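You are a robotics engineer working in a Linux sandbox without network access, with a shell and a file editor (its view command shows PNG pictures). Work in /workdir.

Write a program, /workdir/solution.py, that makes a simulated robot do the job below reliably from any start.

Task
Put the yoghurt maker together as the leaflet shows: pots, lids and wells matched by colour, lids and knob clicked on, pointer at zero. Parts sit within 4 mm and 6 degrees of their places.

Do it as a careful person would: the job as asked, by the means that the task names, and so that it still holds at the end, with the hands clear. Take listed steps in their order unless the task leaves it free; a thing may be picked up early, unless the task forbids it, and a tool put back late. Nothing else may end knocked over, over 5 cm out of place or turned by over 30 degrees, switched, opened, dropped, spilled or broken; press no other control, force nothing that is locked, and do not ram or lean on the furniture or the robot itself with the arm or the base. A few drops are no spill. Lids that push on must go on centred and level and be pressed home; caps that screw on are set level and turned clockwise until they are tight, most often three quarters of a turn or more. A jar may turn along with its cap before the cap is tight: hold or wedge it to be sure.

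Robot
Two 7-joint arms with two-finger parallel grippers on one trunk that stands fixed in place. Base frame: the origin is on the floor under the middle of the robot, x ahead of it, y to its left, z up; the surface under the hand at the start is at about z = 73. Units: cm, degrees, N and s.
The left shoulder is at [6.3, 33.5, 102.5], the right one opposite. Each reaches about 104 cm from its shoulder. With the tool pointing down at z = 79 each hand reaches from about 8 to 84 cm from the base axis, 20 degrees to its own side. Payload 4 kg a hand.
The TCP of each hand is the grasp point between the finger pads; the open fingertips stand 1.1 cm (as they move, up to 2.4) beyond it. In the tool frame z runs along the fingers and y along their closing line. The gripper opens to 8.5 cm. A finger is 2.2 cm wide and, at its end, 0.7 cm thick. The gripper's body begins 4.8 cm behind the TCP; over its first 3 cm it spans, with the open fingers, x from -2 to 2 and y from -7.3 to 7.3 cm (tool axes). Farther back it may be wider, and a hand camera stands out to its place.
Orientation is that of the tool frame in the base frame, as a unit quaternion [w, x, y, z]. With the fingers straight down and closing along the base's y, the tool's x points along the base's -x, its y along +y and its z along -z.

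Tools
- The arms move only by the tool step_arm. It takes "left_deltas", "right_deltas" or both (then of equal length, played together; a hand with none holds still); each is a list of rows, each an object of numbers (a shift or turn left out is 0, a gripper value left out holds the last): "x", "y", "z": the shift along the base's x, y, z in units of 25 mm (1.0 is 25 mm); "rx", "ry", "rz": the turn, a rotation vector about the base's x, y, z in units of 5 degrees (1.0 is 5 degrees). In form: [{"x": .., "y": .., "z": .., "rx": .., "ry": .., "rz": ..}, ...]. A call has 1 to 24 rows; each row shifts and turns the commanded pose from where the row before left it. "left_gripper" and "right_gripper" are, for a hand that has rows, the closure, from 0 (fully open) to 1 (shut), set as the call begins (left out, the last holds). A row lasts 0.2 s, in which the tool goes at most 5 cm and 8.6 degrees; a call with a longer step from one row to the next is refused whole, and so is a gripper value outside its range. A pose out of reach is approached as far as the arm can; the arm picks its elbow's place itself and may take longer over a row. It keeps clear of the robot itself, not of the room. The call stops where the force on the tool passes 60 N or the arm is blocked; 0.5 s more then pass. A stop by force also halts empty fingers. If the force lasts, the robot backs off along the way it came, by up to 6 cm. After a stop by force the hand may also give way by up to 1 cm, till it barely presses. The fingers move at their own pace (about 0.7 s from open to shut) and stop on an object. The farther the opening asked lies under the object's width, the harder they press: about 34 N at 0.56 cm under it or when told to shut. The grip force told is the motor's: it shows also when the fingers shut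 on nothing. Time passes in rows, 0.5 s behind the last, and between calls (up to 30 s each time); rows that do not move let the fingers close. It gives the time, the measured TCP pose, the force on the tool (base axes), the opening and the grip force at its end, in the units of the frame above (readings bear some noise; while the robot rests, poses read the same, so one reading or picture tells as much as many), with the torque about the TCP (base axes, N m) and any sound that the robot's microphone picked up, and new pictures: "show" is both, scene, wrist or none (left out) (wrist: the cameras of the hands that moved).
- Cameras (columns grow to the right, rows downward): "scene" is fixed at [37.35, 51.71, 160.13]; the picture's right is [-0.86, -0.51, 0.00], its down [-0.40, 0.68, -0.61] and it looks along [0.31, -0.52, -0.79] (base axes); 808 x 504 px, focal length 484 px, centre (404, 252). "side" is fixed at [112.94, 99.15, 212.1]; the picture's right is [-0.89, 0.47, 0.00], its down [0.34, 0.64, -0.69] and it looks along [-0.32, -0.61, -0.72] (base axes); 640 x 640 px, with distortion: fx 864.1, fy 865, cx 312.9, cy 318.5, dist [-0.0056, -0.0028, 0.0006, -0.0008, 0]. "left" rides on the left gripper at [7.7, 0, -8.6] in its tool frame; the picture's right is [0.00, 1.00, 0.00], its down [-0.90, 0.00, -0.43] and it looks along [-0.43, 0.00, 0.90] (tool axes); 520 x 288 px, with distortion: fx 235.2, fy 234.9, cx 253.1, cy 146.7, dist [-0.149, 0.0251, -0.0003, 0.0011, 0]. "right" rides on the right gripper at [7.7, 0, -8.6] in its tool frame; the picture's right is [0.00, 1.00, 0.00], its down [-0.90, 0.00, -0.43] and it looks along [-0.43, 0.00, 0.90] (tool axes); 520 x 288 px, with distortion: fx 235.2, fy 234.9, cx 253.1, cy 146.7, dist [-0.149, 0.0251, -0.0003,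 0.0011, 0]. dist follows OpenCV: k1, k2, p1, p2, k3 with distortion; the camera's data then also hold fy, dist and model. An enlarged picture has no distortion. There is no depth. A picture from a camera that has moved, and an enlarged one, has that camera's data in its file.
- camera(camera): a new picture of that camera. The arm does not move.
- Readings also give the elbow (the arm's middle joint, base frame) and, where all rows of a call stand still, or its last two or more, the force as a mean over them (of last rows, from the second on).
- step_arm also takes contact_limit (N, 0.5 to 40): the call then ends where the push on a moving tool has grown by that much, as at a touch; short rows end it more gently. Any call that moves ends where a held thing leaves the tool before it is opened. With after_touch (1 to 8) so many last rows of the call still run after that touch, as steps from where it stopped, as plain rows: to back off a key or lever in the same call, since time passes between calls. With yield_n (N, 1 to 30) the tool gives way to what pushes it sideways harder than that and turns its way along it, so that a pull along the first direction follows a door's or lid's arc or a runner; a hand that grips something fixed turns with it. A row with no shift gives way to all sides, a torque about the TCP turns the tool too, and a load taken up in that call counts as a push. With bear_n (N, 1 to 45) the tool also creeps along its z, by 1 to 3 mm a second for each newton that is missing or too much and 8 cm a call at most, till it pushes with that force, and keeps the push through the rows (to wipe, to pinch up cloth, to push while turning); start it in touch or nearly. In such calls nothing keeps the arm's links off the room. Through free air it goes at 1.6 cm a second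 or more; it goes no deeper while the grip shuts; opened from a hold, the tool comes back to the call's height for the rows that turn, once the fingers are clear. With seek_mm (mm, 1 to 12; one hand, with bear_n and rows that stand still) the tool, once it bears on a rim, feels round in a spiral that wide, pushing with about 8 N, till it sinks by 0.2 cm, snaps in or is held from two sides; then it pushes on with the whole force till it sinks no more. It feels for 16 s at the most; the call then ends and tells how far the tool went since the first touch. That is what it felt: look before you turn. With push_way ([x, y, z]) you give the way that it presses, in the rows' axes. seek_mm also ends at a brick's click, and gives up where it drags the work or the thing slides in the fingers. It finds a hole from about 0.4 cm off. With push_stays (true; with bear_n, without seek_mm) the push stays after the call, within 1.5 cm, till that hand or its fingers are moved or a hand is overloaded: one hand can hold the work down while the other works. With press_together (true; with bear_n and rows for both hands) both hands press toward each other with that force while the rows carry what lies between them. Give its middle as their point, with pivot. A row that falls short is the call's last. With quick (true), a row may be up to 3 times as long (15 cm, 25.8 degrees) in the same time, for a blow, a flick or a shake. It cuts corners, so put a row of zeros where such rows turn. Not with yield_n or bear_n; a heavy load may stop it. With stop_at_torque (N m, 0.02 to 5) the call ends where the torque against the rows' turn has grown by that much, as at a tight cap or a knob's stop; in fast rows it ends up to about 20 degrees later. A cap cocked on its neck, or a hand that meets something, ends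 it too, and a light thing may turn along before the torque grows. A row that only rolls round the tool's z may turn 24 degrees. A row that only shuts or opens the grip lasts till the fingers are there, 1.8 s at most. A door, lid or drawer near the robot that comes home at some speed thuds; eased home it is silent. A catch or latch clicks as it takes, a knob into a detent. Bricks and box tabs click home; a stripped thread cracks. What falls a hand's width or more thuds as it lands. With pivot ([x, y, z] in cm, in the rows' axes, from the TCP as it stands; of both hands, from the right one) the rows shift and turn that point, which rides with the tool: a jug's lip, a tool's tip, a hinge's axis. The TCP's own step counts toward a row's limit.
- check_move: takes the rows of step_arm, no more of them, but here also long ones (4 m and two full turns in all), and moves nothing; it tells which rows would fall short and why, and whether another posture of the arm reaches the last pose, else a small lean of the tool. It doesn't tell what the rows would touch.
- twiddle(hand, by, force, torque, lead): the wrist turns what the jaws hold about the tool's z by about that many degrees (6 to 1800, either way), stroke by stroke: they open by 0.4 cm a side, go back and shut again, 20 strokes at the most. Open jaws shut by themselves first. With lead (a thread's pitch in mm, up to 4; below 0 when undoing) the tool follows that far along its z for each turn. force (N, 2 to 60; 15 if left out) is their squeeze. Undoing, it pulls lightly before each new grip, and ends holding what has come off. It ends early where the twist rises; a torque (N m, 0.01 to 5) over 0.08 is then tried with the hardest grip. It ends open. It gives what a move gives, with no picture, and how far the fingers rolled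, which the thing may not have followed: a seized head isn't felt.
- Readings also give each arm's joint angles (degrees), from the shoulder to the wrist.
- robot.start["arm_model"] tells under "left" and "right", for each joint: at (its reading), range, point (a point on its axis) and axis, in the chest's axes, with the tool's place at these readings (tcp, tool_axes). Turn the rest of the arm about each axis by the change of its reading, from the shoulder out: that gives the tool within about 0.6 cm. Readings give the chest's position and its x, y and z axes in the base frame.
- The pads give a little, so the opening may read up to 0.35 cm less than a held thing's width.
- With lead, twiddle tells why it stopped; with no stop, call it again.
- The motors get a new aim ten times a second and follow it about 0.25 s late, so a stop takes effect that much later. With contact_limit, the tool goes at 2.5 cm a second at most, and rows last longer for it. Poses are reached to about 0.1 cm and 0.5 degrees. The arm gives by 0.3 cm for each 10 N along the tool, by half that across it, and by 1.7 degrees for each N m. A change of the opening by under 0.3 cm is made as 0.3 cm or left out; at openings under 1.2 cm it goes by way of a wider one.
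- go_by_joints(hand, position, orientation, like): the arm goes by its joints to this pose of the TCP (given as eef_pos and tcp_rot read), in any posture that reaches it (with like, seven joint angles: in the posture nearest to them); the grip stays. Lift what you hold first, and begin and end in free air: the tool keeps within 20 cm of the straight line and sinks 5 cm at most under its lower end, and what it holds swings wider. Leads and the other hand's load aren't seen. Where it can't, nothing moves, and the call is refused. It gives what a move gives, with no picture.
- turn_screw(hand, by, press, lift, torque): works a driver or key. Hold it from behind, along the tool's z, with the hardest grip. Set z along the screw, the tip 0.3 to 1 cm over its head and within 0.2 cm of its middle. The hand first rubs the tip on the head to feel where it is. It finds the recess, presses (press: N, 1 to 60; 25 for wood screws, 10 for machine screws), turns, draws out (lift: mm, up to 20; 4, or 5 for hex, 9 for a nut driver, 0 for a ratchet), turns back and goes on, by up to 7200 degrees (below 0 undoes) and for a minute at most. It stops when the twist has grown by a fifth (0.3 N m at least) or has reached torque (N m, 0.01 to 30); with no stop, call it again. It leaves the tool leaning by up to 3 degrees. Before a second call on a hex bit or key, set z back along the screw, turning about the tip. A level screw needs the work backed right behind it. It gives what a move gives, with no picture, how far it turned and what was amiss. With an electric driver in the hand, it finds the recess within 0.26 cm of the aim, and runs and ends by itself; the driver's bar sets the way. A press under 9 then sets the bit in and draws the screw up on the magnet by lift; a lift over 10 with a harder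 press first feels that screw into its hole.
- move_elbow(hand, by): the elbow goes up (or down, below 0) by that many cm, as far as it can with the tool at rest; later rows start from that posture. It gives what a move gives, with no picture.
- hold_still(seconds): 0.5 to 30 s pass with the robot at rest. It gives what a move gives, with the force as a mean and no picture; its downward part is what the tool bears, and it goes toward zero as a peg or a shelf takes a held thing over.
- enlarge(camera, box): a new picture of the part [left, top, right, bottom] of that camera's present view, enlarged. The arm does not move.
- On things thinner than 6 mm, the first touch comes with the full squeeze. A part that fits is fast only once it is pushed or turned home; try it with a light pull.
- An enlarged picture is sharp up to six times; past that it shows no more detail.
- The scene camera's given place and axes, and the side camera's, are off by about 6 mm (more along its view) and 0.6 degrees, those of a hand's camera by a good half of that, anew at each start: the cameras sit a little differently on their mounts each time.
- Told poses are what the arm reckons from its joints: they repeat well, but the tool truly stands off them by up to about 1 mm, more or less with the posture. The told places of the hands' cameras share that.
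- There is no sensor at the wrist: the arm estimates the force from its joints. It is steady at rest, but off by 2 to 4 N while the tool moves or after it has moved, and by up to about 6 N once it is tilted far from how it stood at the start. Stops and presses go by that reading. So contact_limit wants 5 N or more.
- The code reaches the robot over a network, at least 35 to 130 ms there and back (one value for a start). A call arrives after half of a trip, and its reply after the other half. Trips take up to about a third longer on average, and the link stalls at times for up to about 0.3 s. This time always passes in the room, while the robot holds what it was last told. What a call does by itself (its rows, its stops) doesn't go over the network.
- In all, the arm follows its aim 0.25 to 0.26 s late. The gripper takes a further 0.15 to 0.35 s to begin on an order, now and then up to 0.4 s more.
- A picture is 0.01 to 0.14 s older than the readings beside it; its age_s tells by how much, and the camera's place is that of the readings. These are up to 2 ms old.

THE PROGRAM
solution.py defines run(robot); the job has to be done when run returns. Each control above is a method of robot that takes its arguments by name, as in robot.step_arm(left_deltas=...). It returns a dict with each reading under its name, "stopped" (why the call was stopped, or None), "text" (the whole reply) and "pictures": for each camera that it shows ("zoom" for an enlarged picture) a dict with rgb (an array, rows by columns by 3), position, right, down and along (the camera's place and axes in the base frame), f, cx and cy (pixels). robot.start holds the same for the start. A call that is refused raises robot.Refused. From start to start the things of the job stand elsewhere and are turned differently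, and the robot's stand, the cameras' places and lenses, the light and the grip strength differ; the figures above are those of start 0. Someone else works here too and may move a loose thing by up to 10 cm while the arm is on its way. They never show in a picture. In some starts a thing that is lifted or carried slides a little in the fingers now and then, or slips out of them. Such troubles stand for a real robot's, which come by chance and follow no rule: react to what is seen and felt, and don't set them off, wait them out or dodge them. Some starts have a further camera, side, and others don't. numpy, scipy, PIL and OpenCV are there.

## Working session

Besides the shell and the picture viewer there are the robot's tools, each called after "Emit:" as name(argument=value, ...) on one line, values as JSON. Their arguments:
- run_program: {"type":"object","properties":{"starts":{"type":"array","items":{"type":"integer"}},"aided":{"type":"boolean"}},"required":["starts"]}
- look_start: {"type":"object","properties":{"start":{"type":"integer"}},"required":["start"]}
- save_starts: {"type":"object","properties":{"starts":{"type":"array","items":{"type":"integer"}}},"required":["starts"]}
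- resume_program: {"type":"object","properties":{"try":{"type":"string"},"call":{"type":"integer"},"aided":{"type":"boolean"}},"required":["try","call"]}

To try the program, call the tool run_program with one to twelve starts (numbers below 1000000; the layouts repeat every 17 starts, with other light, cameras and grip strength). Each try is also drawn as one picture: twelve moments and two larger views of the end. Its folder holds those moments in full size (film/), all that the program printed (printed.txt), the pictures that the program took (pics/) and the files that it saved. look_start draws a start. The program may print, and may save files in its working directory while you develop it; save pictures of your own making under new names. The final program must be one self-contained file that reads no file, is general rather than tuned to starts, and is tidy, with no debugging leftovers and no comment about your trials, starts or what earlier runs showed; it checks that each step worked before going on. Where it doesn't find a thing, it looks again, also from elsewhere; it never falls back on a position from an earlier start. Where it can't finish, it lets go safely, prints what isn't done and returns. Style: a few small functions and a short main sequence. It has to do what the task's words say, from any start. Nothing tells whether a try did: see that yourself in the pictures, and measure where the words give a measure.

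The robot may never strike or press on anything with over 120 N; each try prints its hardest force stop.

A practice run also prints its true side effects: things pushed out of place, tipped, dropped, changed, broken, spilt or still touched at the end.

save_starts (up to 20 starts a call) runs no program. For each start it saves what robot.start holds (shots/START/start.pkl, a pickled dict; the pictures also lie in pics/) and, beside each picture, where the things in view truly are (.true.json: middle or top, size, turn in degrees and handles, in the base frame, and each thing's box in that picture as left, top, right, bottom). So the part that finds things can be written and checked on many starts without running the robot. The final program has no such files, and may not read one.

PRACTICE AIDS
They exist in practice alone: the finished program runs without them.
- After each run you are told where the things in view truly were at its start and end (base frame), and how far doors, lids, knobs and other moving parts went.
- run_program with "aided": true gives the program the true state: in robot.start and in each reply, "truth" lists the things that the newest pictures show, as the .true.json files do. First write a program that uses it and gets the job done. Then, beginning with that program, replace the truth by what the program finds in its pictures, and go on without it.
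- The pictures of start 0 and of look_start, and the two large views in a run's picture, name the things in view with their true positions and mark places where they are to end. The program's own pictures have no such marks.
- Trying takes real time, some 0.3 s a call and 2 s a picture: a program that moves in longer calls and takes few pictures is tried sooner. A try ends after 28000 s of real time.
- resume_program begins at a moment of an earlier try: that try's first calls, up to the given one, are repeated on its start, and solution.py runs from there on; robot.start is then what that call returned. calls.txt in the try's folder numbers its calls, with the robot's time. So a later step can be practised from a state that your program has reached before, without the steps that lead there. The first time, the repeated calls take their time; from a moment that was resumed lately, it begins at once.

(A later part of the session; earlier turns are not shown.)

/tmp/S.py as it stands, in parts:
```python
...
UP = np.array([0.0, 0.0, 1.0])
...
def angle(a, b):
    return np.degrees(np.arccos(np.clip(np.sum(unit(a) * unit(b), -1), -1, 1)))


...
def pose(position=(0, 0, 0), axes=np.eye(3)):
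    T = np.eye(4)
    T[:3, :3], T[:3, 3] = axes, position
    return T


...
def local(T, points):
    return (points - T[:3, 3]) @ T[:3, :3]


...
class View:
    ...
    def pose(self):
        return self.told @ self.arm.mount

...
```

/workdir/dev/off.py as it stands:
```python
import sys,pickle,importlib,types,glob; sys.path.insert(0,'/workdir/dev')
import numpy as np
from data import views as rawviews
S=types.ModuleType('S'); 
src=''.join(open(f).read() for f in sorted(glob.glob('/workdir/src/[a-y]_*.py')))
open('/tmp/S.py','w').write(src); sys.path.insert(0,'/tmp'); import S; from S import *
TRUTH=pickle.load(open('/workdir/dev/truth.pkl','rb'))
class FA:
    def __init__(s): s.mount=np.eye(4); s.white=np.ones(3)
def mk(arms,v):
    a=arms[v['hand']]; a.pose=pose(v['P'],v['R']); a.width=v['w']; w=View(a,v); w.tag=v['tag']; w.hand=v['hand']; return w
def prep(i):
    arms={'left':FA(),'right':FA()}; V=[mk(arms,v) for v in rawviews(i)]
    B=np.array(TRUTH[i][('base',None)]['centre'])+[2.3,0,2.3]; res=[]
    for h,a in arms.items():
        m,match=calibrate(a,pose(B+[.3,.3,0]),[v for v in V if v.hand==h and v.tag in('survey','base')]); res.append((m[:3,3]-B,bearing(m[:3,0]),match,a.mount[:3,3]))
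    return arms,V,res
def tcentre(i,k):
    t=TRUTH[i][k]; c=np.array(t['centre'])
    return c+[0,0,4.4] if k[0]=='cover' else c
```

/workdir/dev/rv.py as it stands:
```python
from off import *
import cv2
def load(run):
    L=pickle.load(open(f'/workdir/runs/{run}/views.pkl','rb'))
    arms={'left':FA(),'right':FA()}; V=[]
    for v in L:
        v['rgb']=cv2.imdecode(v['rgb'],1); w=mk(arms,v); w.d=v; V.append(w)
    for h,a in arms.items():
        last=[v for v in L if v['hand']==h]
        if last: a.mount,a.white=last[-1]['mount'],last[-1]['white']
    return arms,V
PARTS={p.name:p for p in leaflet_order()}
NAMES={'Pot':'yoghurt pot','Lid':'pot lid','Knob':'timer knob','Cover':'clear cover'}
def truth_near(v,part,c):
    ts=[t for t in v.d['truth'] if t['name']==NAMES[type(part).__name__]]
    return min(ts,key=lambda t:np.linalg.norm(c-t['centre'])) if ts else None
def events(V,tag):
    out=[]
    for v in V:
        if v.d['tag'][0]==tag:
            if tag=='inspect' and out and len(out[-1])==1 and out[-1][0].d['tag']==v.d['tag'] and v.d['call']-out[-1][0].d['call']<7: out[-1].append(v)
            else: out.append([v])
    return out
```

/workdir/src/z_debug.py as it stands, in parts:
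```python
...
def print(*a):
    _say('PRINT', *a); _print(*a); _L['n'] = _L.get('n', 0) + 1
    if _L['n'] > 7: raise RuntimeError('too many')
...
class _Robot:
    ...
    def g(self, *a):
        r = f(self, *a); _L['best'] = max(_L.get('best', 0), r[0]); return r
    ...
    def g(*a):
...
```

View /tmp/m.png

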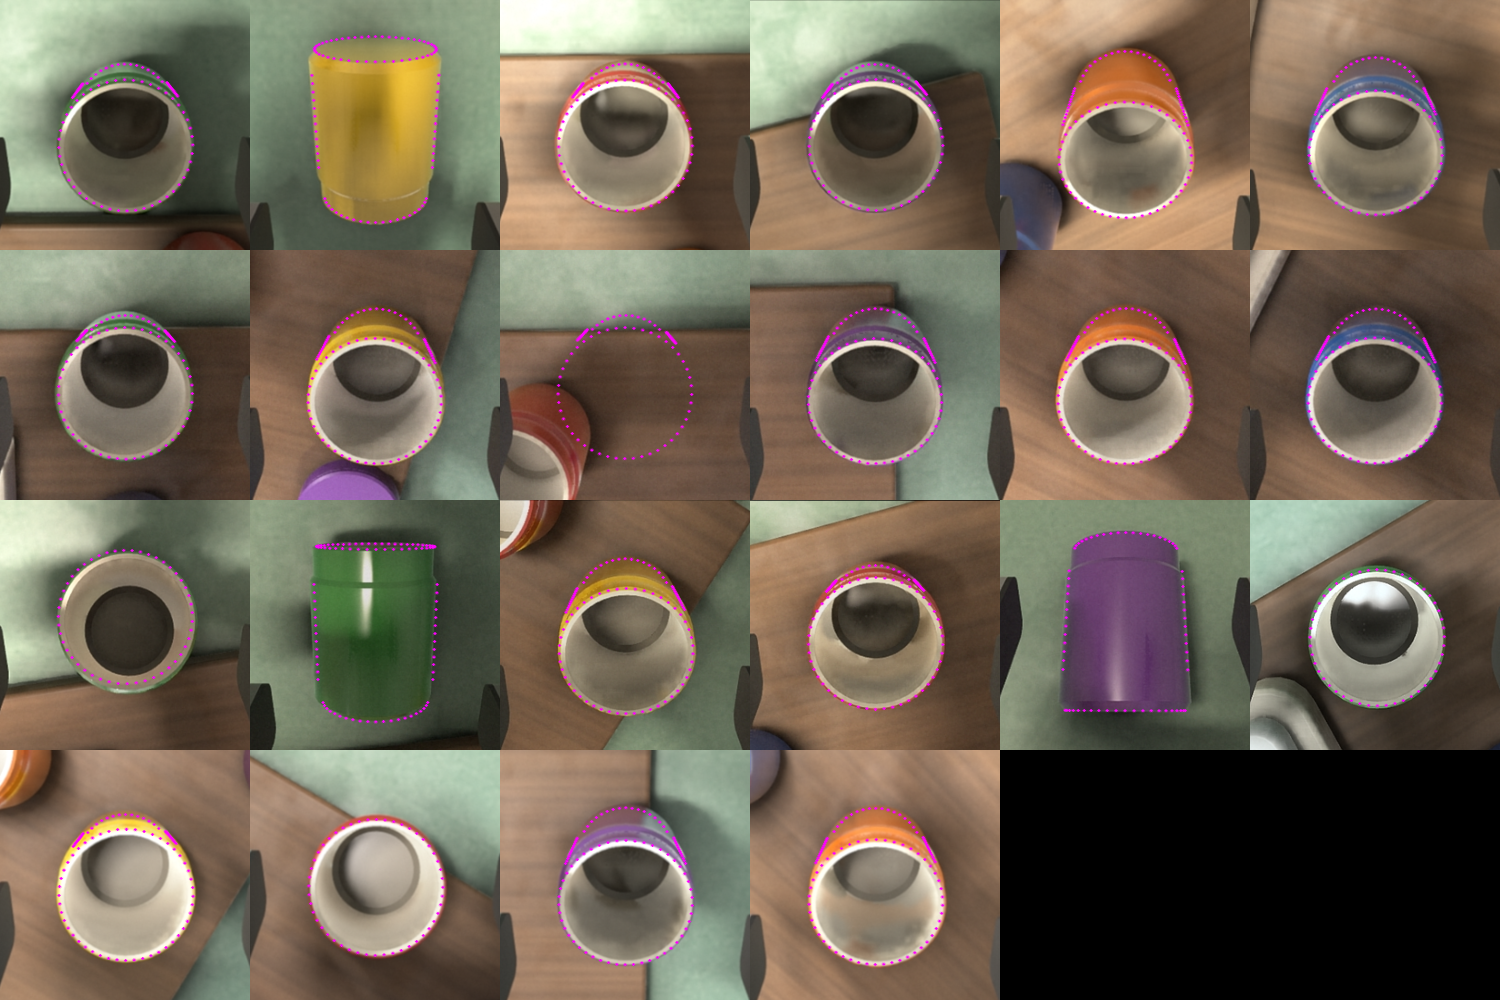

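```bash
cd /workdir; cat > /tmp/a.py <<'EOF'
import sys; sys.path.insert(0,'/workdir/dev')
from rv import *
import glob
for run in sorted(glob.glob('runs/015*')):
    arms,V=load(run.split('/')[1]); g=None; o=[]
    for v in V:
        if v.d['tag'][0] in('gripped','check_grip'):
            p=PARTS[v.d['tag'][1]]; tool=pose(v.d['P'],v.d['R']); c=(tool@v.d['held'])[:3,3]
            t=truth_near(v,p,c); loc=local(tool,np.array(t['centre']))
            if v.d['tag'][0]=='gripped': g=(loc,t)
            else:
                d=tool[:3,:3]@(loc-g[0])
                if np.abs(d).max()>.17: o.append(f"{p.name} slid(world) {d.round(2)} tilt {g[1]['tilt']}->{t['tilt']} lean {angle(tool[:3,2],-UP):.0f}")
    print(run,o)
EOF
OMP_NUM_THREADS=1 python /tmp/a.py; grep -h -A3 "check_grip.* lid" runs/015_start21/log.txt | grep -v "inspect\|--" | cut -c1-150 | sed 's/prior at.*//' | head -40; grep -n "'seat', 'red lid'" runs/015_start17/moves.txt; awk '$1>=275 && $1<=290' runs/015_start25/moves.txt;  awk '$1>=392 && $1<=405' runs/015_start25/moves.txt
```

```text
runs/015_start17 ['green pot slid(world) [ 0.05 -0.03 -0.35] tilt 0->1 lean 30', 'yellow pot slid(world) [ 0.18 -0.15 -0.  ] tilt 90->0 lean 40']
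runs/015_start21 ['orange lid slid(world) [-0.07  0.2   0.  ] tilt 0->8 lean 49', 'knob slid(world) [0.09 0.21 0.12] tilt 40->7 lean 40']
runs/015_start25 ['red lid slid(world) [0.04 0.05 0.31] tilt 0->0 lean 0']
runs/015_start27 []
runs/015_start30 []
[260   487] check_grip green lid 
[262   490]       left {'contact_limit': 8} [67.41, -2.59, 86.18] w 5.68 F [1.0, 0.0, -1.0] [] the force on the tool changed by as much
[263   495]       left {'bear_n': 10} [67.2, -2.53, 85.66] w 5.68 F [0.0, 0.0, -0.0] ['the left tool went since the first touch: [-0.26, 0.07, -0.49]'
[266   500] seat green lid [0.05, -0.17, 0.15] clicked False best 0.00 cpu 0.2
[299   552] check_grip yellow lid 
[301   555]       right {'contact_limit': 8} [67.28, 5.28, 85.44] w 5.68 F [1.0, 1.0, 2.0] [] the force on the tool changed by as much
[304   559] seat yellow lid [0.09, 0.14, 0.07] clicked False best 0.00 cpu 0.1
[336   607] check_grip red lid 
[338   611]       left {'contact_limit': 8} [67.49, 13.26, 85.99] w 5.68 F [-0.0, 0.0, -1.0] [] the force on the tool changed by as much
[339   615]       left {'bear_n': 10} [67.32, 13.31, 85.39] w 5.68 F [-1.0, 0.0, 1.0] ['the left tool went since the first touch: [-0.2, 0.04, -0.63]'
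[340   616]       left {'contact_limit': 28} [67.44, 13.29, 85.15] w 5.68 F [-6.0, 3.0, 19.0] ['heard: snap'] 
[439   770] check_grip purple lid 
[442   774]       right {'contact_limit': 8} [59.79, -2.47, 85.18] w 5.68 F [1.0, 1.0, 0.0] [] the force on the tool changed by as much
[445   779] seat purple lid [0.1, 0.15, 0.05] clicked False best 0.00 cpu 0.2
[477   824] check_grip orange lid 
[482   834]       left {'contact_limit': 8} [59.1, 6.46, 87.27] w 5.68 F [-0.0, -1.0, 2.0] [] the force on the tool changed by as much
[483   851]       left {'bear_n': 10} [59.34, 5.86, 86.74] w 5.68 F [-2.0, 1.0, 8.0] ['the left tool went since the first touch: [0.21, -0.62, -0.5]']
[484   868]       left {'bear_n': 10} [59.87, 5.96, 86.28] w 5.68 F [-3.0, -0.0, 6.0] ['the left tool went since the first touch: [0.53, 0.1, -0.47]']
[487   870] check_grip orange lid 
[491   876]       left {'contact_limit': 8} [59.18, 5.86, 85.81] w 5.68 F [1.0, 0.0, -0.0] [] the force on the tool changed by as much
[492   882]       left {'bear_n': 10} [58.84, 6.01, 85.0] w 5.68 F [-1.0, 2.0, 4.0] ['the left tool went since the first touch: [-0.34, 0.1, -0.58]'] 
[495   886] seat orange lid [-0.11, -0.1, -0.09] clicked False best 0.00 cpu 0.7
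[527   933] check_grip blue lid 
[529   937]       left {'contact_limit': 8} [59.68, 13.33, 85.89] w 5.68 F [1.0, 0.0, -2.0] [] the force on the tool changed by as much
[530   954]       left {'bear_n': 10} [59.58, 13.71, 85.2] w 5.68 F [-0.0, -3.0, 5.0] ['the left tool went since the first touch: [-0.15, 0.36, -0.47]
[531   955]       left {'contact_limit': 28} [59.62, 13.49, 85.03] w 5.68 F [-6.0, -2.0, 26.0] ['heard: snap'] 
220:323 592 ('seat', 'red lid') right [72.13, -1.57, 89.15] J [13.6, 54.7, -21.8, 54.7, 13.1, 54.1, 15.4] n 5
221:325 593 ('seat', 'red lid') right [72.03, -1.52, 88.4] J [13.6, 55.0, -21.7, 55.4, 13.1, 53.2, 15.4] n 3
222:326 596 ('seat', 'red lid') right [72.2, -1.49, 85.46] J [13.6, 56.9, -21.1, 57.0, 13.4, 49.7, 15.4] n 10
223:327 597 ('seat', 'red lid') right [72.24, -1.49, 85.43] J [13.3, 56.8, -21.3, 57.6, 13.2, 48.7, 15.5] n 4
224:328 599 ('seat', 'red lid') right [72.25, -1.48, 85.34] J [13.4, 56.8, -21.2, 57.8, 13.2, 48.5, 15.4] n 1
225:329 600 ('seat', 'red lid') right [72.11, -1.48, 87.77] J [13.6, 55.5, -21.4, 55.7, 12.8, 52.4, 15.5] n 3
275 471 ('press_home', 'red lid') left [62.38, 13.44, 86.74] J [8.6, 49.6, -21.9, 66.9, 18.1, 66.3, 29.1] n 2
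276 472 ('inspect', 'red lid') left [62.3, 13.35, 88.3] J [8.7, 48.8, -22.3, 65.4, 17.7, 68.9, 29.9] n 2
277 475 ('inspect', 'red lid') left [63.77, 19.54, 98.39] J [-8.0, 46.9, -23.6, 54.6, -5.7, 83.0, 11.3] n 9
278 476 ('inspect', 'red lid') left [63.77, 19.53, 98.37] J [-8.0, 46.9, -23.6, 54.5, -5.7, 83.0, 11.3] n 1
280 479 ('inspect', 'red lid') left [54.1, 10.02, 96.81] J [49.4, 25.0, 10.1, 100.1, 37.1, 45.0, -45.4] n 8
282 481 ('inspect', 'purple pot') left [44.96, 41.9, 102.97] J [-1.8, 13.6, 14.7, 94.2, -3.9, 72.6, 17.2] n 9
283 484 ('inspect', 'purple pot') right [64.37, -41.36, 91.16] J [-51.2, 39.8, -41.2, 110.7, -67.3, 6.6, 89.3] n 8
284 485 ('inspect', 'purple pot') right [64.31, -41.29, 91.22] J [-51.3, 39.6, -42.0, 111.1, -67.4, 5.2, 89.9] n 3
285 486 ('inspect', 'purple pot') right [64.34, -41.2, 91.37] J [-51.4, 39.5, -42.5, 111.2, -67.4, 4.6, 90.2] n 3
286 486 ('survey', None) right [64.37, -41.33, 91.37] J [-51.3, 39.4, -42.3, 111.2, -67.3, 4.8, 90.1] n 1
287 489 ('survey', None) right [48.14, -38.67, 104.01] J [11.5, 16.9, 26.2, 88.9, -7.7, 75.5, 10.1] n 8
289 491 ('survey', None) right [63.13, -38.68, 103.99] J [8.3, 21.0, 22.6, 88.2, -16.9, 49.1, 14.6] n 5
392 672 ('set_aside', 'purple pot') left [44.33, -23.91, 77.42] J [35.2, 62.3, -4.6, 96.5, -114.4, 45.3, 159.9] n 3
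393 673 ('set_aside', 'purple pot') left [44.35, -23.97, 77.41] J [35.3, 62.3, -4.6, 96.4, -114.4, 45.3, 159.8] n 1
394 675 ('set_aside', 'purple pot') left [44.41, -23.93, 88.67] J [34.9, 48.6, -5.2, 98.3, -103.4, 41.1, 143.6] n 6
395 677 ('inspect', 'purple pot') left [44.57, -15.41, 89.72] J [41.8, 38.3, 8.9, 96.1, -65.3, 41.6, 70.8] n 8
396 679 ('inspect', 'purple pot') left [44.58, -15.42, 89.71] J [41.8, 38.3, 8.9, 96.0, -65.2, 41.6, 70.8] n 1
398 681 ('inspect', 'purple pot') left [37.75, -26.59, 91.7] J [92.2, 61.1, 57.8, 51.5, -25.9, 74.4, 2.7] n 8
399 move_elbow left [82.1, 54.6, 25.1, 51.0, 4.0, 71.3, -12.0]
401 689 ('pick', 'purple pot') left [44.94, 41.99, 102.91] J [22.5, 16.3, 47.0, 95.2, -12.5, 73.7, 26.8] n 17
402 692 ('pick', 'purple pot') right [44.93, -35.04, 97.62] J [-60.1, 33.7, -70.3, 100.8, -161.5, -65.0, 127.1] n 18
403 694 ('pick', 'purple pot') right [44.98, -33.61, 97.0] J [-59.8, 33.7, -70.0, 102.5, -162.9, -62.0, 119.8] n 11
404 695 ('pick', 'purple pot') right [44.91, -33.08, 96.32] J [-60.2, 35.8, -71.1, 103.2, -162.3, -61.0, 115.6] n 10
405 696 ('survey', None) right [44.91, -33.07, 96.37] J [-60.2, 35.8, -71.1, 103.2, -162.3, -61.1, 115.6] n 1
```

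```bash
cd /workdir; wc -l src/*.py; cat src/a_head.py src/b_see.py
```

```text
  120 src/a_head.py
  168 src/b_see.py
  220 src/c_parts.py
  124 src/d_arm.py
  134 src/e_plan.py
  221 src/f_steps.py
   96 src/z_debug.py
 1083 total
"""Puts the yoghurt maker together: pots and lids row by row, then the timer knob, then the clear cover.

Lengths are cm and angles degrees. A pose is a 4 x 4 matrix in the robot's base frame. A part's own z runs from its
foot to its top, and the knob's own x runs along its pointer. The maker's own frame lies in the middle of its tray.
"""
import collections
import contextlib
import itertools

import cv2
import numpy as np
from scipy import ndimage, spatial
from scipy.spatial.transform import Rotation

UP = np.array([0.0, 0.0, 1.0])
FLIP = np.diag([1.0, -1, -1, 1])
TABLE, BOARD, TRAY, CLEAR = 73.0, 74.5, 79.0, 86.5
# In the maker's own frame: its board, deck and tray as boxes, the table's near edge, the wall and the leaflet's foot.
BLOCKS = np.array([[(-19.9, -43, -20), (13.1, 43, BOARD - TRAY)], [(-14.1, -13.3, -20), (9.5, 13.3, -1.9)],
                   [(-8.2, -12, -20), (8.2, 12, 0)]])
EDGE, WALL, LEAFLET = -24.0, -63.0, (15.0, -11.0)
WELLS = {'green': (3.9, -8, 0), 'yellow': (3.9, 0, 0), 'red': (3.9, 8, 0),
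         'purple': (-3.9, -8, 0), 'orange': (-3.9, 0, 0), 'blue': (-3.9, 8, 0)}
WELL_RIM, SHAFT = 3.15, (-11.5, -7.5, 0)
# The range of hues and the least saturation.
PAINTS = {'red': (-15, 17, .45), 'orange': (17, 34, .54), 'yellow': (35, 66, .4),
          'green': (66, 135, .27), 'blue': (195, 252, .24), 'purple': (258, 345, .22)}


class Setback(Exception):
    """A step didn't work out; the part is to be looked for and tried again."""


# ---------------------------------------------------------------- geometry

def unit(v):
    return v / np.maximum(np.linalg.norm(v, axis=-1, keepdims=True), 1e-9)


def angle(a, b):
    return np.degrees(np.arccos(np.clip(np.sum(unit(a) * unit(b), -1), -1, 1)))


def heading(degrees):
    a = np.radians(degrees)
    return np.stack([np.cos(a), np.sin(a), 0 * a], -1)


def bearing(v):
    return np.degrees(np.arctan2(v[..., 1], v[..., 0]))


def wrap(degrees):
    return (degrees + 180) % 360 - 180


def turn(degrees):
    return Rotation.from_rotvec(degrees, degrees=True).as_matrix()


def swing(a, b):
    """The least rotation that takes direction a to direction b."""
    return turn(unit(np.cross(a, b) + [1e-8, 0, 0]) * angle(a, b))


def pose(position=(0, 0, 0), axes=np.eye(3)):
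    T = np.eye(4)
    T[:3, :3], T[:3, 3] = axes, position
    return T


def apply(T, points):
    return points @ T[:3, :3].T + T[:3, 3]


def local(T, points):
    return (points - T[:3, 3]) @ T[:3, :3]


def raised(T, height):
    return pose(height * UP) @ T


def spin(degrees):
    return pose(axes=turn(degrees * UP))


def spins(step):
    return np.array([spin(degrees) for degrees in range(0, 360, step)])


def lattice(*axes):
    return np.stack(np.meshgrid(*axes, indexing='ij'), -1).reshape(-1, len(axes))


def box_distance(points, box):
    beyond = np.abs(points - box.mean(0)) - (box[1] - box[0]) / 2
    return np.linalg.norm(np.maximum(beyond, 0), axis=-1)


def score(candidate):
    return candidate[0]


def finger_reach(width):
    """How far the fingertips stand beyond the TCP."""
    return np.interp(width, [3, 5.7, 7.5, 8.5], [2.4, 1.95, 1.5, 1.1])


def hand_boxes(width):
    """The hand as boxes (two opposite corners each) in the tool frame; the first six are the fingers."""
    tip, gap = finger_reach(width), width / 2
    finger = [((-1.1, gap, tip - .7), (1.1, gap + .7, tip)), ((-1.1, gap, tip - 4), (1.1, gap + 1.35, tip - .7)),
              ((-1.5, gap, -9.4), (1.5, gap + 3.2, tip - 4.2))]
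    body = [((-2, -7, -9.4), (2, 7, -7)), ((-2, -4.3, -10), (2, 4.3, -4.8)), ((-3.6, -3.6, -32), (3.6, 3.6, -10)),
            ((-5.5, -1.5, -12), (-3, 1.5, -8.5)), ((3.5, -1.4, -12.5), (9.8, 1.4, -8.5)),
            ((3.5, -5, -16.6), (7.7, 5, -14))]
    return np.array([np.array(box) * [1, side, 1] for box in finger for side in (1, -1)] + body)


# ---------------------------------------------------------------- seeing

# What a fit may change: each row is a shift and a turn in the thing's own axes.
FREE = np.eye(6)
FLAT, AXIAL, SHIFTS, TURNS = FREE[[0, 1, 5]], FREE[:5], FREE[:3], FREE[3:]
GRID = lattice(np.arange(20, 95, .5), np.arange(-75, 75, .5), [0]).reshape(150, 300, 3)


def likeness(rgb, paint):
    """How much each pixel looks like the paint; 'any' keeps all three colours, for edges of any kind."""
    hue, saturation, value = cv2.split(cv2.cvtColor(rgb, cv2.COLOR_RGB2HSV))
    if paint in PAINTS:
        first, last, least = PAINTS[paint]
        glare = np.clip((value - .8) / .15, 0, 1)  # overexposure yellows and pales a colour
        inside = (last - first) / 2 - np.abs(wrap(hue - 7 * glare - (first + last) / 2))
        return np.clip(.5 + inside / 4, 0, 1) * np.clip(.5 + (saturation * (1 + .4 * glare) - least) / .14, 0, 1)
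    if paint == 'slate':
        blueness = (rgb[..., 2] - rgb[..., :2].max(2)) / (value + .1)
        return np.clip([.4 + 8 * blueness, (.55 - saturation) * 10, (.85 - value) * 5], 0, 1).prod(0)
    return {'white': 5 * rgb.min(2), 'dark': 1 - rgb.min(2), 'any': 5 * rgb}[paint]


class View:
    """A picture of a hand camera, with the place that it was taken from."""

    def __init__(self, arm, picture):
        self.arm, self.picture, self.maps = arm, picture, {}
        axes = np.stack([picture[key] for key in ('right', 'down', 'along')], 1)
        self.told = pose(picture['position'], Rotation.from_matrix(axes).as_matrix())
        fingers = np.zeros(picture['rgb'].shape[:2], np.uint8)
        for box in hand_boxes(arm.width)[:6]:
            corners = self.project(apply(arm.pose, lattice(*box.T)))
            cv2.fillConvexPoly(fingers, cv2.convexHull(np.clip(corners, -5000, 5000).astype(np.int32)), 1)
        self.hidden = cv2.dilate(fingers, np.ones((7, 7))) > 0

    @property
    def pose(self):
        return self.told @ self.arm.mount

    def project(self, points):
        p, seen = self.picture, local(self.pose, points)
        x, y = np.moveaxis(seen[..., :2] / np.maximum(seen[..., 2:], .1), -1, 0)
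        k1, k2, p1, p2, k3 = p.get('dist', np.zeros(5))
        r2 = x * x + y * y
        scale = 1 + r2 * (k1 + r2 * (k2 + r2 * k3))
        x, y = x * scale + 2 * p1 * x * y + p2 * (r2 + 2 * x * x), y * scale + p1 * (r2 + 2 * y * y) + 2 * p2 * x * y
        return np.stack([p['f'] * x + p['cx'], p.get('fy', p['f']) * y + p['cy']], -1) - .5

    def sample(self, paint, points):
        """The likeness to the paint at these points; nan where they are out of sight."""
        key = (paint, *self.arm.white)
        if key not in self.maps:
            rgb = cv2.GaussianBlur((self.picture['rgb'] / 255 / self.arm.white).astype(np.float32), (0, 0), .7)
            self.maps[key] = likeness(rgb, paint).astype(np.float32)
            self.maps[key][self.hidden] = np.nan
        shape = points.shape[:-1] + self.maps[key].shape[2:]
        if not len(points):
            return np.zeros(shape)
        at = self.project(points).astype(np.float32).reshape(len(points), -1, 2)
        return cv2.remap(self.maps[key], at, None, cv2.INTER_LINEAR, borderValue=(np.nan,) * 3).reshape(shape)


def mean_seen(values, axis=0, doubt=.5):
    return np.nansum(values, axis) / (np.isfinite(values).sum(axis) + doubt)


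def overhead(views, paint, z):
    """The paint as if seen from above on a plane at this height."""
    return mean_seen(np.array([view.sample(paint, GRID + z * UP) for view in views]))


def across(T, eye, points, tangents, outward):
    """Outline points given in a thing's own frame, and their outward normals as seen from the eye."""
    normals = unit(np.cross(tangents, points - local(T, eye)))
    return apply(T, points), normals * np.sign(np.sum(normals * outward, 1))[:, None] @ T[:3, :3].T


def rings(radius, centres):
    """The outline of level rings, as a function of the pose and the eye."""
    radial = np.tile(heading(np.arange(0, 360, 15.0)), (len(centres), 1))
    points = np.repeat(centres, 24, 0) + radius * radial
    return lambda T, eye: across(T, eye, points, np.cross(UP, radial), radial)


def find_edges(view, paint, points, normals, reach):
    """Looks across the expected outline; gives the points in sight, how far off the edge lies and how clear it is."""
    offsets = np.linspace(-1.5, 1.5, 31) * reach
    profile = view.sample(paint, points[:, None] + offsets[:, None] * normals[:, None])
    step = np.array([1, 2, 3, 3, 2, 0, -2, -3, -3, -2, -1]) / 11
    drop = ndimage.correlate1d(profile, step, axis=1, mode='nearest')
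    drop = np.linalg.norm(drop, axis=2) if drop.ndim > 2 else drop
    seen, drop = np.isfinite(drop[:, 15]), np.nan_to_num(drop)
    best = 5 + np.argmax((drop * (1 - .4 * (offsets / reach) ** 2))[:, 5:-5], 1)
    before, peak, after = (drop[np.arange(len(best)), best + k] for k in (-1, 0, 1))
    shift = np.clip((after - before) / np.maximum(4 * peak - 2 * before - 2 * after, 1e-6), -.5, .5)
    return points[seen], normals[seen], (offsets[best] + shift * reach / 10)[seen], np.clip(peak, 0, 1)[seen]


def nudge(T, step):
    """The pose shifted and turned (by radians) in its own axes."""
    return T @ pose(step[:3], Rotation.from_rotvec(step[3:]).as_matrix())


def slopes(T, points, normals):
    normals = normals @ T[:3, :3]
    return np.hstack([normals, np.cross(local(T, points), normals)])


def basis_in(T, shifts, turns=()):
    """A basis for fit from directions in the base frame."""
    return np.array([[*way @ T[:3, :3], 0, 0, 0] for way in shifts] + [[0, 0, 0, *way @ T[:3, :3]] for way in turns])


def fit(T, outline, paint, views, reaches, basis, calibrate=False):
    """Moves a pose within the basis till its outline lies on the pictures' edges; gives the match (0 to 1) and it."""
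    for reach in reaches:
        found = []
        for view in views:
            points, normals, offset, clear = find_edges(view, paint, *outline(T, view.pose[:3, 3]), reach)
            rows = np.hstack([slopes(T, points, normals) @ basis.T, -calibrate * slopes(view.pose, points, normals)])
            found.append((rows, offset, clear))
        rows, offset, clear = map(np.concatenate, zip(*found))
        if len(rows) < 12:
            return 0.0, T
        step = np.zeros(rows.shape[1])
        for scale in (1, .5, .3, .3):
            weighted = rows.T * (clear / (1 + ((offset - rows @ step) / (scale * reach)) ** 2)) ** 2
            step = np.linalg.solve(weighted @ rows + .1 * np.eye(len(step)), weighted @ offset)
        T = nudge(T, step[:-6] @ basis)
        views[0].arm.mount = nudge(views[0].arm.mount, step[-6:])
    return float(np.mean(clear * (np.abs(offset - rows @ step) < reach / 2))), T


def fit_wells(maker, views, calibrate=False):
    outline = rings(WELL_RIM, list(WELLS.values()))
    return fit(maker, outline, 'dark', views, (1, .8, .6, .4, .3, .2, .2, .2), FLAT, calibrate)


def find_maker(views):
    """Searches the pictures for the six coloured wells; gives the maker's pose."""
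    ring = np.abs(np.hypot(*np.mgrid[-9:10, -9:10]) / 2 - 2.75) < .5
    kernel = ring / ring.sum() - ~ring / (~ring).sum()
    ringed = {paint: np.maximum(cv2.filter2D(overhead(views, paint, TRAY), -1, kernel), 0) ** .5 for paint in WELLS}
    best = (0, 0, 0)
    for yaw in range(-180, 180, 4):
        match = np.mean([np.roll(ringed[paint], np.round(-2 * turn(yaw * UP) @ well)[:2].astype(int), (0, 1))
                         for paint, well in WELLS.items()], 0)
        best = max(best, (match.max(), match.argmax(), yaw))
    if best[0] < .2:
        raise Setback('the maker is not in sight')
    return fit_wells(pose(GRID.reshape(-1, 3)[best[1]] + TRAY * UP) @ spin(best[2]), views)[1]


def calibrate(arm, maker, views):
    """Learns from the tray how the arm's camera sits and tints; gives the maker's pose."""
    match, maker = fit_wells(maker, views, calibrate=True)
    if match < .06:
        arm.mount = np.eye(4)
        raise Setback('the wells are not clearly seen')
    blank = apply(maker, lattice([-.5, 0, .5], np.arange(-10, 10.1, .5), [0]))
    colours = np.vstack([cv2.remap(view.picture['rgb'], view.project(blank).astype(np.float32)[None], None, 1)[0]
                         for view in views])
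    colours = colours[(colours.min(1) > 60) & (colours.max(1) < 250)]
    if len(colours) > 30:
        arm.white = np.median(colours / colours.mean(1, keepdims=True), 0)
    return maker
```

```bash
cd /workdir; cat src/c_parts.py
```

```text
# ---------------------------------------------------------------- the parts

class Part:
    """A round part: pose is where it was last seen, seat is its place in the maker's frame."""
    radius = half = foot = 0  # half its height, and how far under its middle it stands
    symmetry, snaps, hollow, leeway = 15, False, False, .55

    def __init__(self, paint, seat, under=None):
        self.paint, self.seat, self.under, self.opening = paint, seat, under, 2 * self.radius + 1.4
        self.name = (paint + ' ') * (paint in PAINTS) + type(self).__name__.lower()
        self.pose, self.clicked, self.done = None, False, False

    def lowest(self, centre, axis):
        return centre[..., 2] - self.half * np.abs(axis[..., 2]) - self.radius * np.hypot(axis[..., 0], axis[..., 1])

    def distance(self, points):
        """How far the points are from the part and from the room under it."""
        points = local(self.pose, np.maximum(points, [-np.inf, -np.inf, self.pose[2, 3]]))
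        aside, along = np.hypot(points[..., 0], points[..., 1]) - self.radius, np.abs(points[..., 2]) - self.half
        return np.hypot(np.maximum(aside, 0), np.maximum(along, 0))

    def grip(self, slant):
        """The tool's pose in the part's frame, with the fingers closing along y and slanting from the part's axis."""
        axes = turn([0, slant, 0]) @ FLIP[:3, :3]
        sin, end = np.sin(np.radians(slant)), 1 if abs(slant) < 100 else -1
        if self.hollow:
            level, aside, beyond = 1.4, 0, 1.8
        elif abs(sin) > .8:
            level, aside, beyond = 0, 0, 1.0
        else:
            aside, beyond = np.clip(1.4 * sin, -.7, .7), 0
            level = .3 - self.half + (1.1 - abs(aside)) * abs(sin)
        return pose(end * level * UP - axes @ [end * aside, 0, finger_reach(2 * self.radius) - beyond], axes)

    def outline(self, T, eye, painted=False):
        """The edges that the eye sees, or only those where the paint ends."""
        radial, spot = heading(np.arange(0, 360, 7.5)), local(T, eye)
        near, pieces = radial @ spot > self.radius, []
        for end in (1, -1):
            facing, mouth = end * spot[2] > self.half, painted and self.hollow and end > 0
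            arc = radial[near if mouth or not facing else ~near | (not painted)]
            points = arc * (self.radius - .17 * self.hollow) + end * self.half * UP
            pieces.append((points, np.cross(UP, arc), 0 * arc + UP if mouth else arc))
        if near.any():
            aside = np.degrees(np.arccos(self.radius / np.hypot(*spot[:2])))
            levels = np.linspace(-.7, .55, int(4 * self.half)) * self.half
            sides = np.repeat(heading(bearing(spot) + np.array([aside, -aside])), len(levels), 0)
            pieces.append((sides * self.radius + np.tile(levels, 2)[:, None] * UP, 0 * sides + UP, sides))
        return across(T, eye, *map(np.vstack, zip(*pieces)))

    def overlap(self, centres, axes, views):
        """For each centre and axis: how well the part's painted shape covers that paint in the pictures, 0 to 1."""
        window = lattice(*[np.linspace(-1.7, 1.7, 16) * self.radius] * 2, [0])
        both, either = np.zeros((len(centres), len(axes))), 20
        for view in views:
            facing = swing(UP, view.pose[:3, 3] - centres.mean(0))
            paint = view.sample(self.paint, centres[:, None] + window @ facing.T)
            tilted = axes @ facing
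            way, cos = heading(bearing(tilted)), tilted[:, 2:]
            along, aside, end = way @ window.T, np.cross(UP, way) @ window.T, self.half * np.sqrt(np.abs(1 - cos ** 2))
            bulge = np.sqrt(np.maximum(self.radius ** 2 - aside ** 2, 0))
            shape = (bulge > 0) & (np.abs(along) < end + np.abs(cos) * bulge)
            if self.hollow:
                shape &= np.abs(along - end) > cos * bulge
            shape, seen, paint = shape.T.astype(np.float32), np.isfinite(paint), np.nan_to_num(paint)
            both, either = both + paint @ shape, either + paint @ (1 - shape) + seen @ shape
        return both / either

    def fit_edges(self, T, views, basis):
        pixel = np.median([np.linalg.norm(view.pose[:3, 3] - T[:3, 3]) / view.picture['f'] for view in views])
        return fit(T, self.outline, 'any', views, np.maximum([.5, .4, .3, .25, .2, .15, .15], 2.5 * pixel), basis)

    def refine(self, T, views, basis=AXIAL):
        """Fits the outline, first to the paint and then to any edge; gives a score from 0 to 1 and the pose."""
        _, T = fit(T, lambda T, eye: self.outline(T, eye, True), self.paint, views,
                   np.array([.4, .3, .25, .2]) * self.radius, basis if self.paint in PAINTS else basis[:3])
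        match, T = self.fit_edges(T, views, basis)
        return np.sqrt(match * self.overlap(T[None, :3, 3], T[None, :3, 2], views).item()), T

    def search(self, views, region):
        """The poses in which the part may lie within this region of the grid, each with its score."""
        seen = overhead(views, self.paint, BOARD + self.half)
        patch = ndimage.gaussian_filter(seen, 1.2 * self.radius) - ndimage.gaussian_filter(seen, 4 * self.radius)
        peaks = (patch == ndimage.maximum_filter(patch, 9)) & (patch > .02) & region
        return self.search_near(views, GRID[peaks][np.argsort(-patch[peaks])[:6]])

    def search_near(self, views, spots):
        around = heading(np.arange(0, 360, 30))
        axes = unit(np.vstack([UP, -UP, around, around[::2] + 2 * UP, around[1::2] + .8 * UP]))
        shifts, guesses = lattice(*[np.linspace(-1, 1, 7) * self.radius] * 2, np.arange(TABLE + .7, 84, .75)), []
        for spot in spots:
            centres = spot * [1, 1, 0] + shifts
            near = [view for view in views if np.isfinite(view.sample(self.paint, centres[::20])).any()]
            scores = self.overlap(centres, axes, near) * (self.lowest(centres[:, None], axes) > TABLE - .5)
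            for rank, axis in enumerate([0, *np.argsort(-scores.max(0))[:6]] if near else []):
                T = pose(centres[scores[:, axis].argmax()], swing(UP, axes[axis]))
                guesses.append((scores[:, axis].max() - .04 * rank, T, near))
        found = [self.refine(T, near) for _, T, near in sorted(guesses, key=score, reverse=True)[:8]]
        return [(match, T if T[2, 2] > 0 or self.hollow else T @ FLIP) for match, T in found]

    def measure(self, views):
        """The score and the exact pose from close pictures of the place where the part was seen."""
        match, T = self.refine(self.pose, views)
        if match < .6 or self.paint not in PAINTS:
            match, T = max([(match + .03, T), *self.search_near(views, [self.pose[:3, 3]])], key=score)
        if angle(T[:3, 2], UP) < 10:
            T = self.refine(pose(T[:3, 3], swing(T[:3, 2], UP) @ T[:3, :3]), views, SHIFTS)[1]
            for level in (TABLE, BOARD):
                if abs(T[2, 3] - self.foot - level) < .4:
                    T[2, 3] = level + self.foot
        return match, T

    def in_hand(self, view, T, tool):
        """The pose of the held part, which was T unless the picture shows that it has slid in the fingers."""
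        x, y, z = tool[:3, :3].T
        still = fit(T, self.outline, 'any', [view], (.15, .15), basis_in(T, (x, z), (y,)))
        guesses = [pose(along * z + aside * x) @ T @ pose(axes=turn(tilt * y @ T[:3, :3]))
                   for along, aside, tilt in itertools.product((0, .8), (-.4, .4), (0, -15, 15))]
        slid = max((self.fit_edges(guess, [view], basis_in(guess, (x, z), (y,))) for guess in guesses), key=score)
        return slid[1] if slid[0] > still[0] + .15 else T


class Pot(Part):
    radius, half, foot, hollow = 2.6, 3.4, 3.4, True


class Lid(Part):
    radius, half, foot, snaps = 2.85, .7, .7, True


class Knob(Part):
    radius, half, foot, snaps, symmetry = 1.5, .9, .9, True, 360

    def pointer(self, T, views):
        """How clearly the white pointer shows on the top, and the pose spun till its x runs along the pointer."""
        def light(T, points):
            return np.array([view.sample('white', apply(T, points + (self.half + .05) * UP)) / 5 for view in views])

        views = [view for view in views if angle(local(T, view.pose[:3, 3]), UP) < 76]
        if not views:
            return .13, T
        along, aside = np.linspace(.35, 1.15, 9), np.linspace(-.45, .45, 31)
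        spokes = mean_seen(light(T, heading(np.arange(0, 360, 3.0))[:, None] * along[:, None]), (0, 2), 1e-3)
        T = T @ spin(3 * ndimage.uniform_filter1d(spokes, 7, mode='wrap').argmax())
        bar = np.nan_to_num(light(T, lattice(along, aside, [0]))).reshape(-1, 9, 31)
        bar = np.maximum(bar - (np.median(bar, 2, keepdims=True) + bar.max(2, keepdims=True)) / 2, 1e-6)
        slope = np.polyfit(along, np.mean(bar @ aside / bar.sum(2), 0), 1)[0]
        return spokes.max() - np.median(spokes), T @ spin(np.degrees(np.arctan(slope)))

    def measure(self, views):
        match, T = super().measure(views)
        return match, max(self.pointer(T, views), self.pointer(T @ FLIP, views), key=score)[1]

    def in_hand(self, view, T, tool):
        T = super().in_hand(view, T, tool)
        clear, turned = self.pointer(T, [view])
        return turned if clear > .08 and angle(turned[:3, 0], T[:3, 0]) > 8 else T


class Cover(Part):
    """The clear cover counts as its white handle, with the shell hanging under it."""
    radius, half, foot, symmetry, leeway = 1.6, .8, 9.6, 180, .3
    shell = np.array([[-8.75, -12.65, -9.6], [8.75, 12.65, -1.1]])

    def lowest(self, centre, axis):
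        return centre[..., 2] - self.foot - 1

    def distance(self, points):
        return np.minimum(super().distance(points), box_distance(local(self.pose, points), self.shell))

    def shell_outline(self, T, eye):
        corners = np.array([(1, 1), (-1, 1), (-1, -1), (1, -1)]) * (self.shell[1, :2] - .1)
        sides = np.roll(corners, -1, 0) - corners
        ring = (corners + np.linspace(.15, .85, 16)[:, None, None] * sides).reshape(-1, 2)
        points = np.vstack([np.c_[ring, np.full(64, z)] for z in self.shell[:, 2] - [.2, .65]])
        return across(T, eye, points, np.tile(np.c_[sides, np.zeros(4)], (32, 1)), points * [1, 1, 0])

    def refine(self, T, views, basis=SHIFTS):
        white, T = fit(T, rings(self.radius, [self.half * UP]), self.paint, views, (1, .8, .6, .4, .3), basis)
        match, T = self.fit_edges(T, views, basis)
        return np.sqrt(white * match), T

    def align(self, T, views):
        """Turns the pose about the handle till the shell's edges match."""
        guesses = [fit(T @ spin(yaw), self.shell_outline, 'any', views, (.8, .4), FREE[5:]) for yaw in range(0, 180, 8)]
        return fit(max(guesses, key=score)[1], self.shell_outline, 'any', views, (.8, .6, .4, .3, .3), TURNS)[1]

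    def search(self, views, region):
        """Looks for a white disc that all pictures show in the same place."""
        radius, guesses = np.hypot(*np.mgrid[-5:6, -5:6]) / 2, []
        disc, ring = np.uint8(radius < 1.1), np.uint8(np.abs(radius - 2.4) < .3)
        for z in np.arange(TABLE + self.foot + .4, 91, .7):
            lights = [view.sample(self.paint, GRID + z * UP) for view in views]
            contrasts = [cv2.erode(np.nan_to_num(light, nan=9), disc) - cv2.dilate(np.nan_to_num(light), ring) + 0 * light
                         for light in lights]
            contrast = mean_seen(np.clip(contrasts, 0, .7), doubt=1.5) * region
            guesses.append((contrast.max(), pose(GRID.reshape(-1, 3)[contrast.argmax()] + (z - self.half) * UP)))
        found = [self.refine(T, views) for contrast, T in sorted(guesses, key=score)[-3:] if contrast > .05]
        return [(match, self.align(T, views)) for match, T in sorted(found, key=score)[-1:]]

    def measure(self, views):
        match, T = self.refine(self.pose, views)
        near = np.linalg.norm((GRID - self.pose[:3, 3])[..., :2], axis=-1) < 12
        match, T = max([(match + .05, self.align(T, views)), *self.search(views, near)], key=score)
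        if angle(T[:3, 2], UP) < 2.5:
            T = pose(T[:3, 3], swing(T[:3, 2], UP) @ T[:3, :3])
        return match, self.refine(T, views)[1]

    def in_hand(self, view, T, tool):
        return T


def leaflet_order():
    parts = []
    for row in (list(WELLS)[:3], list(WELLS)[3:]):
        pots = [Pot(paint, pose(WELLS[paint] + 1.5 * UP)) for paint in row]
        parts += pots + [Lid(pot.paint, raised(pot.seat, 3), under=pot) for pot in pots]
    return parts + [Knob('slate', pose(SHAFT - .9 * UP) @ spin(90)), Cover('white', pose(7.7 * UP))]
```

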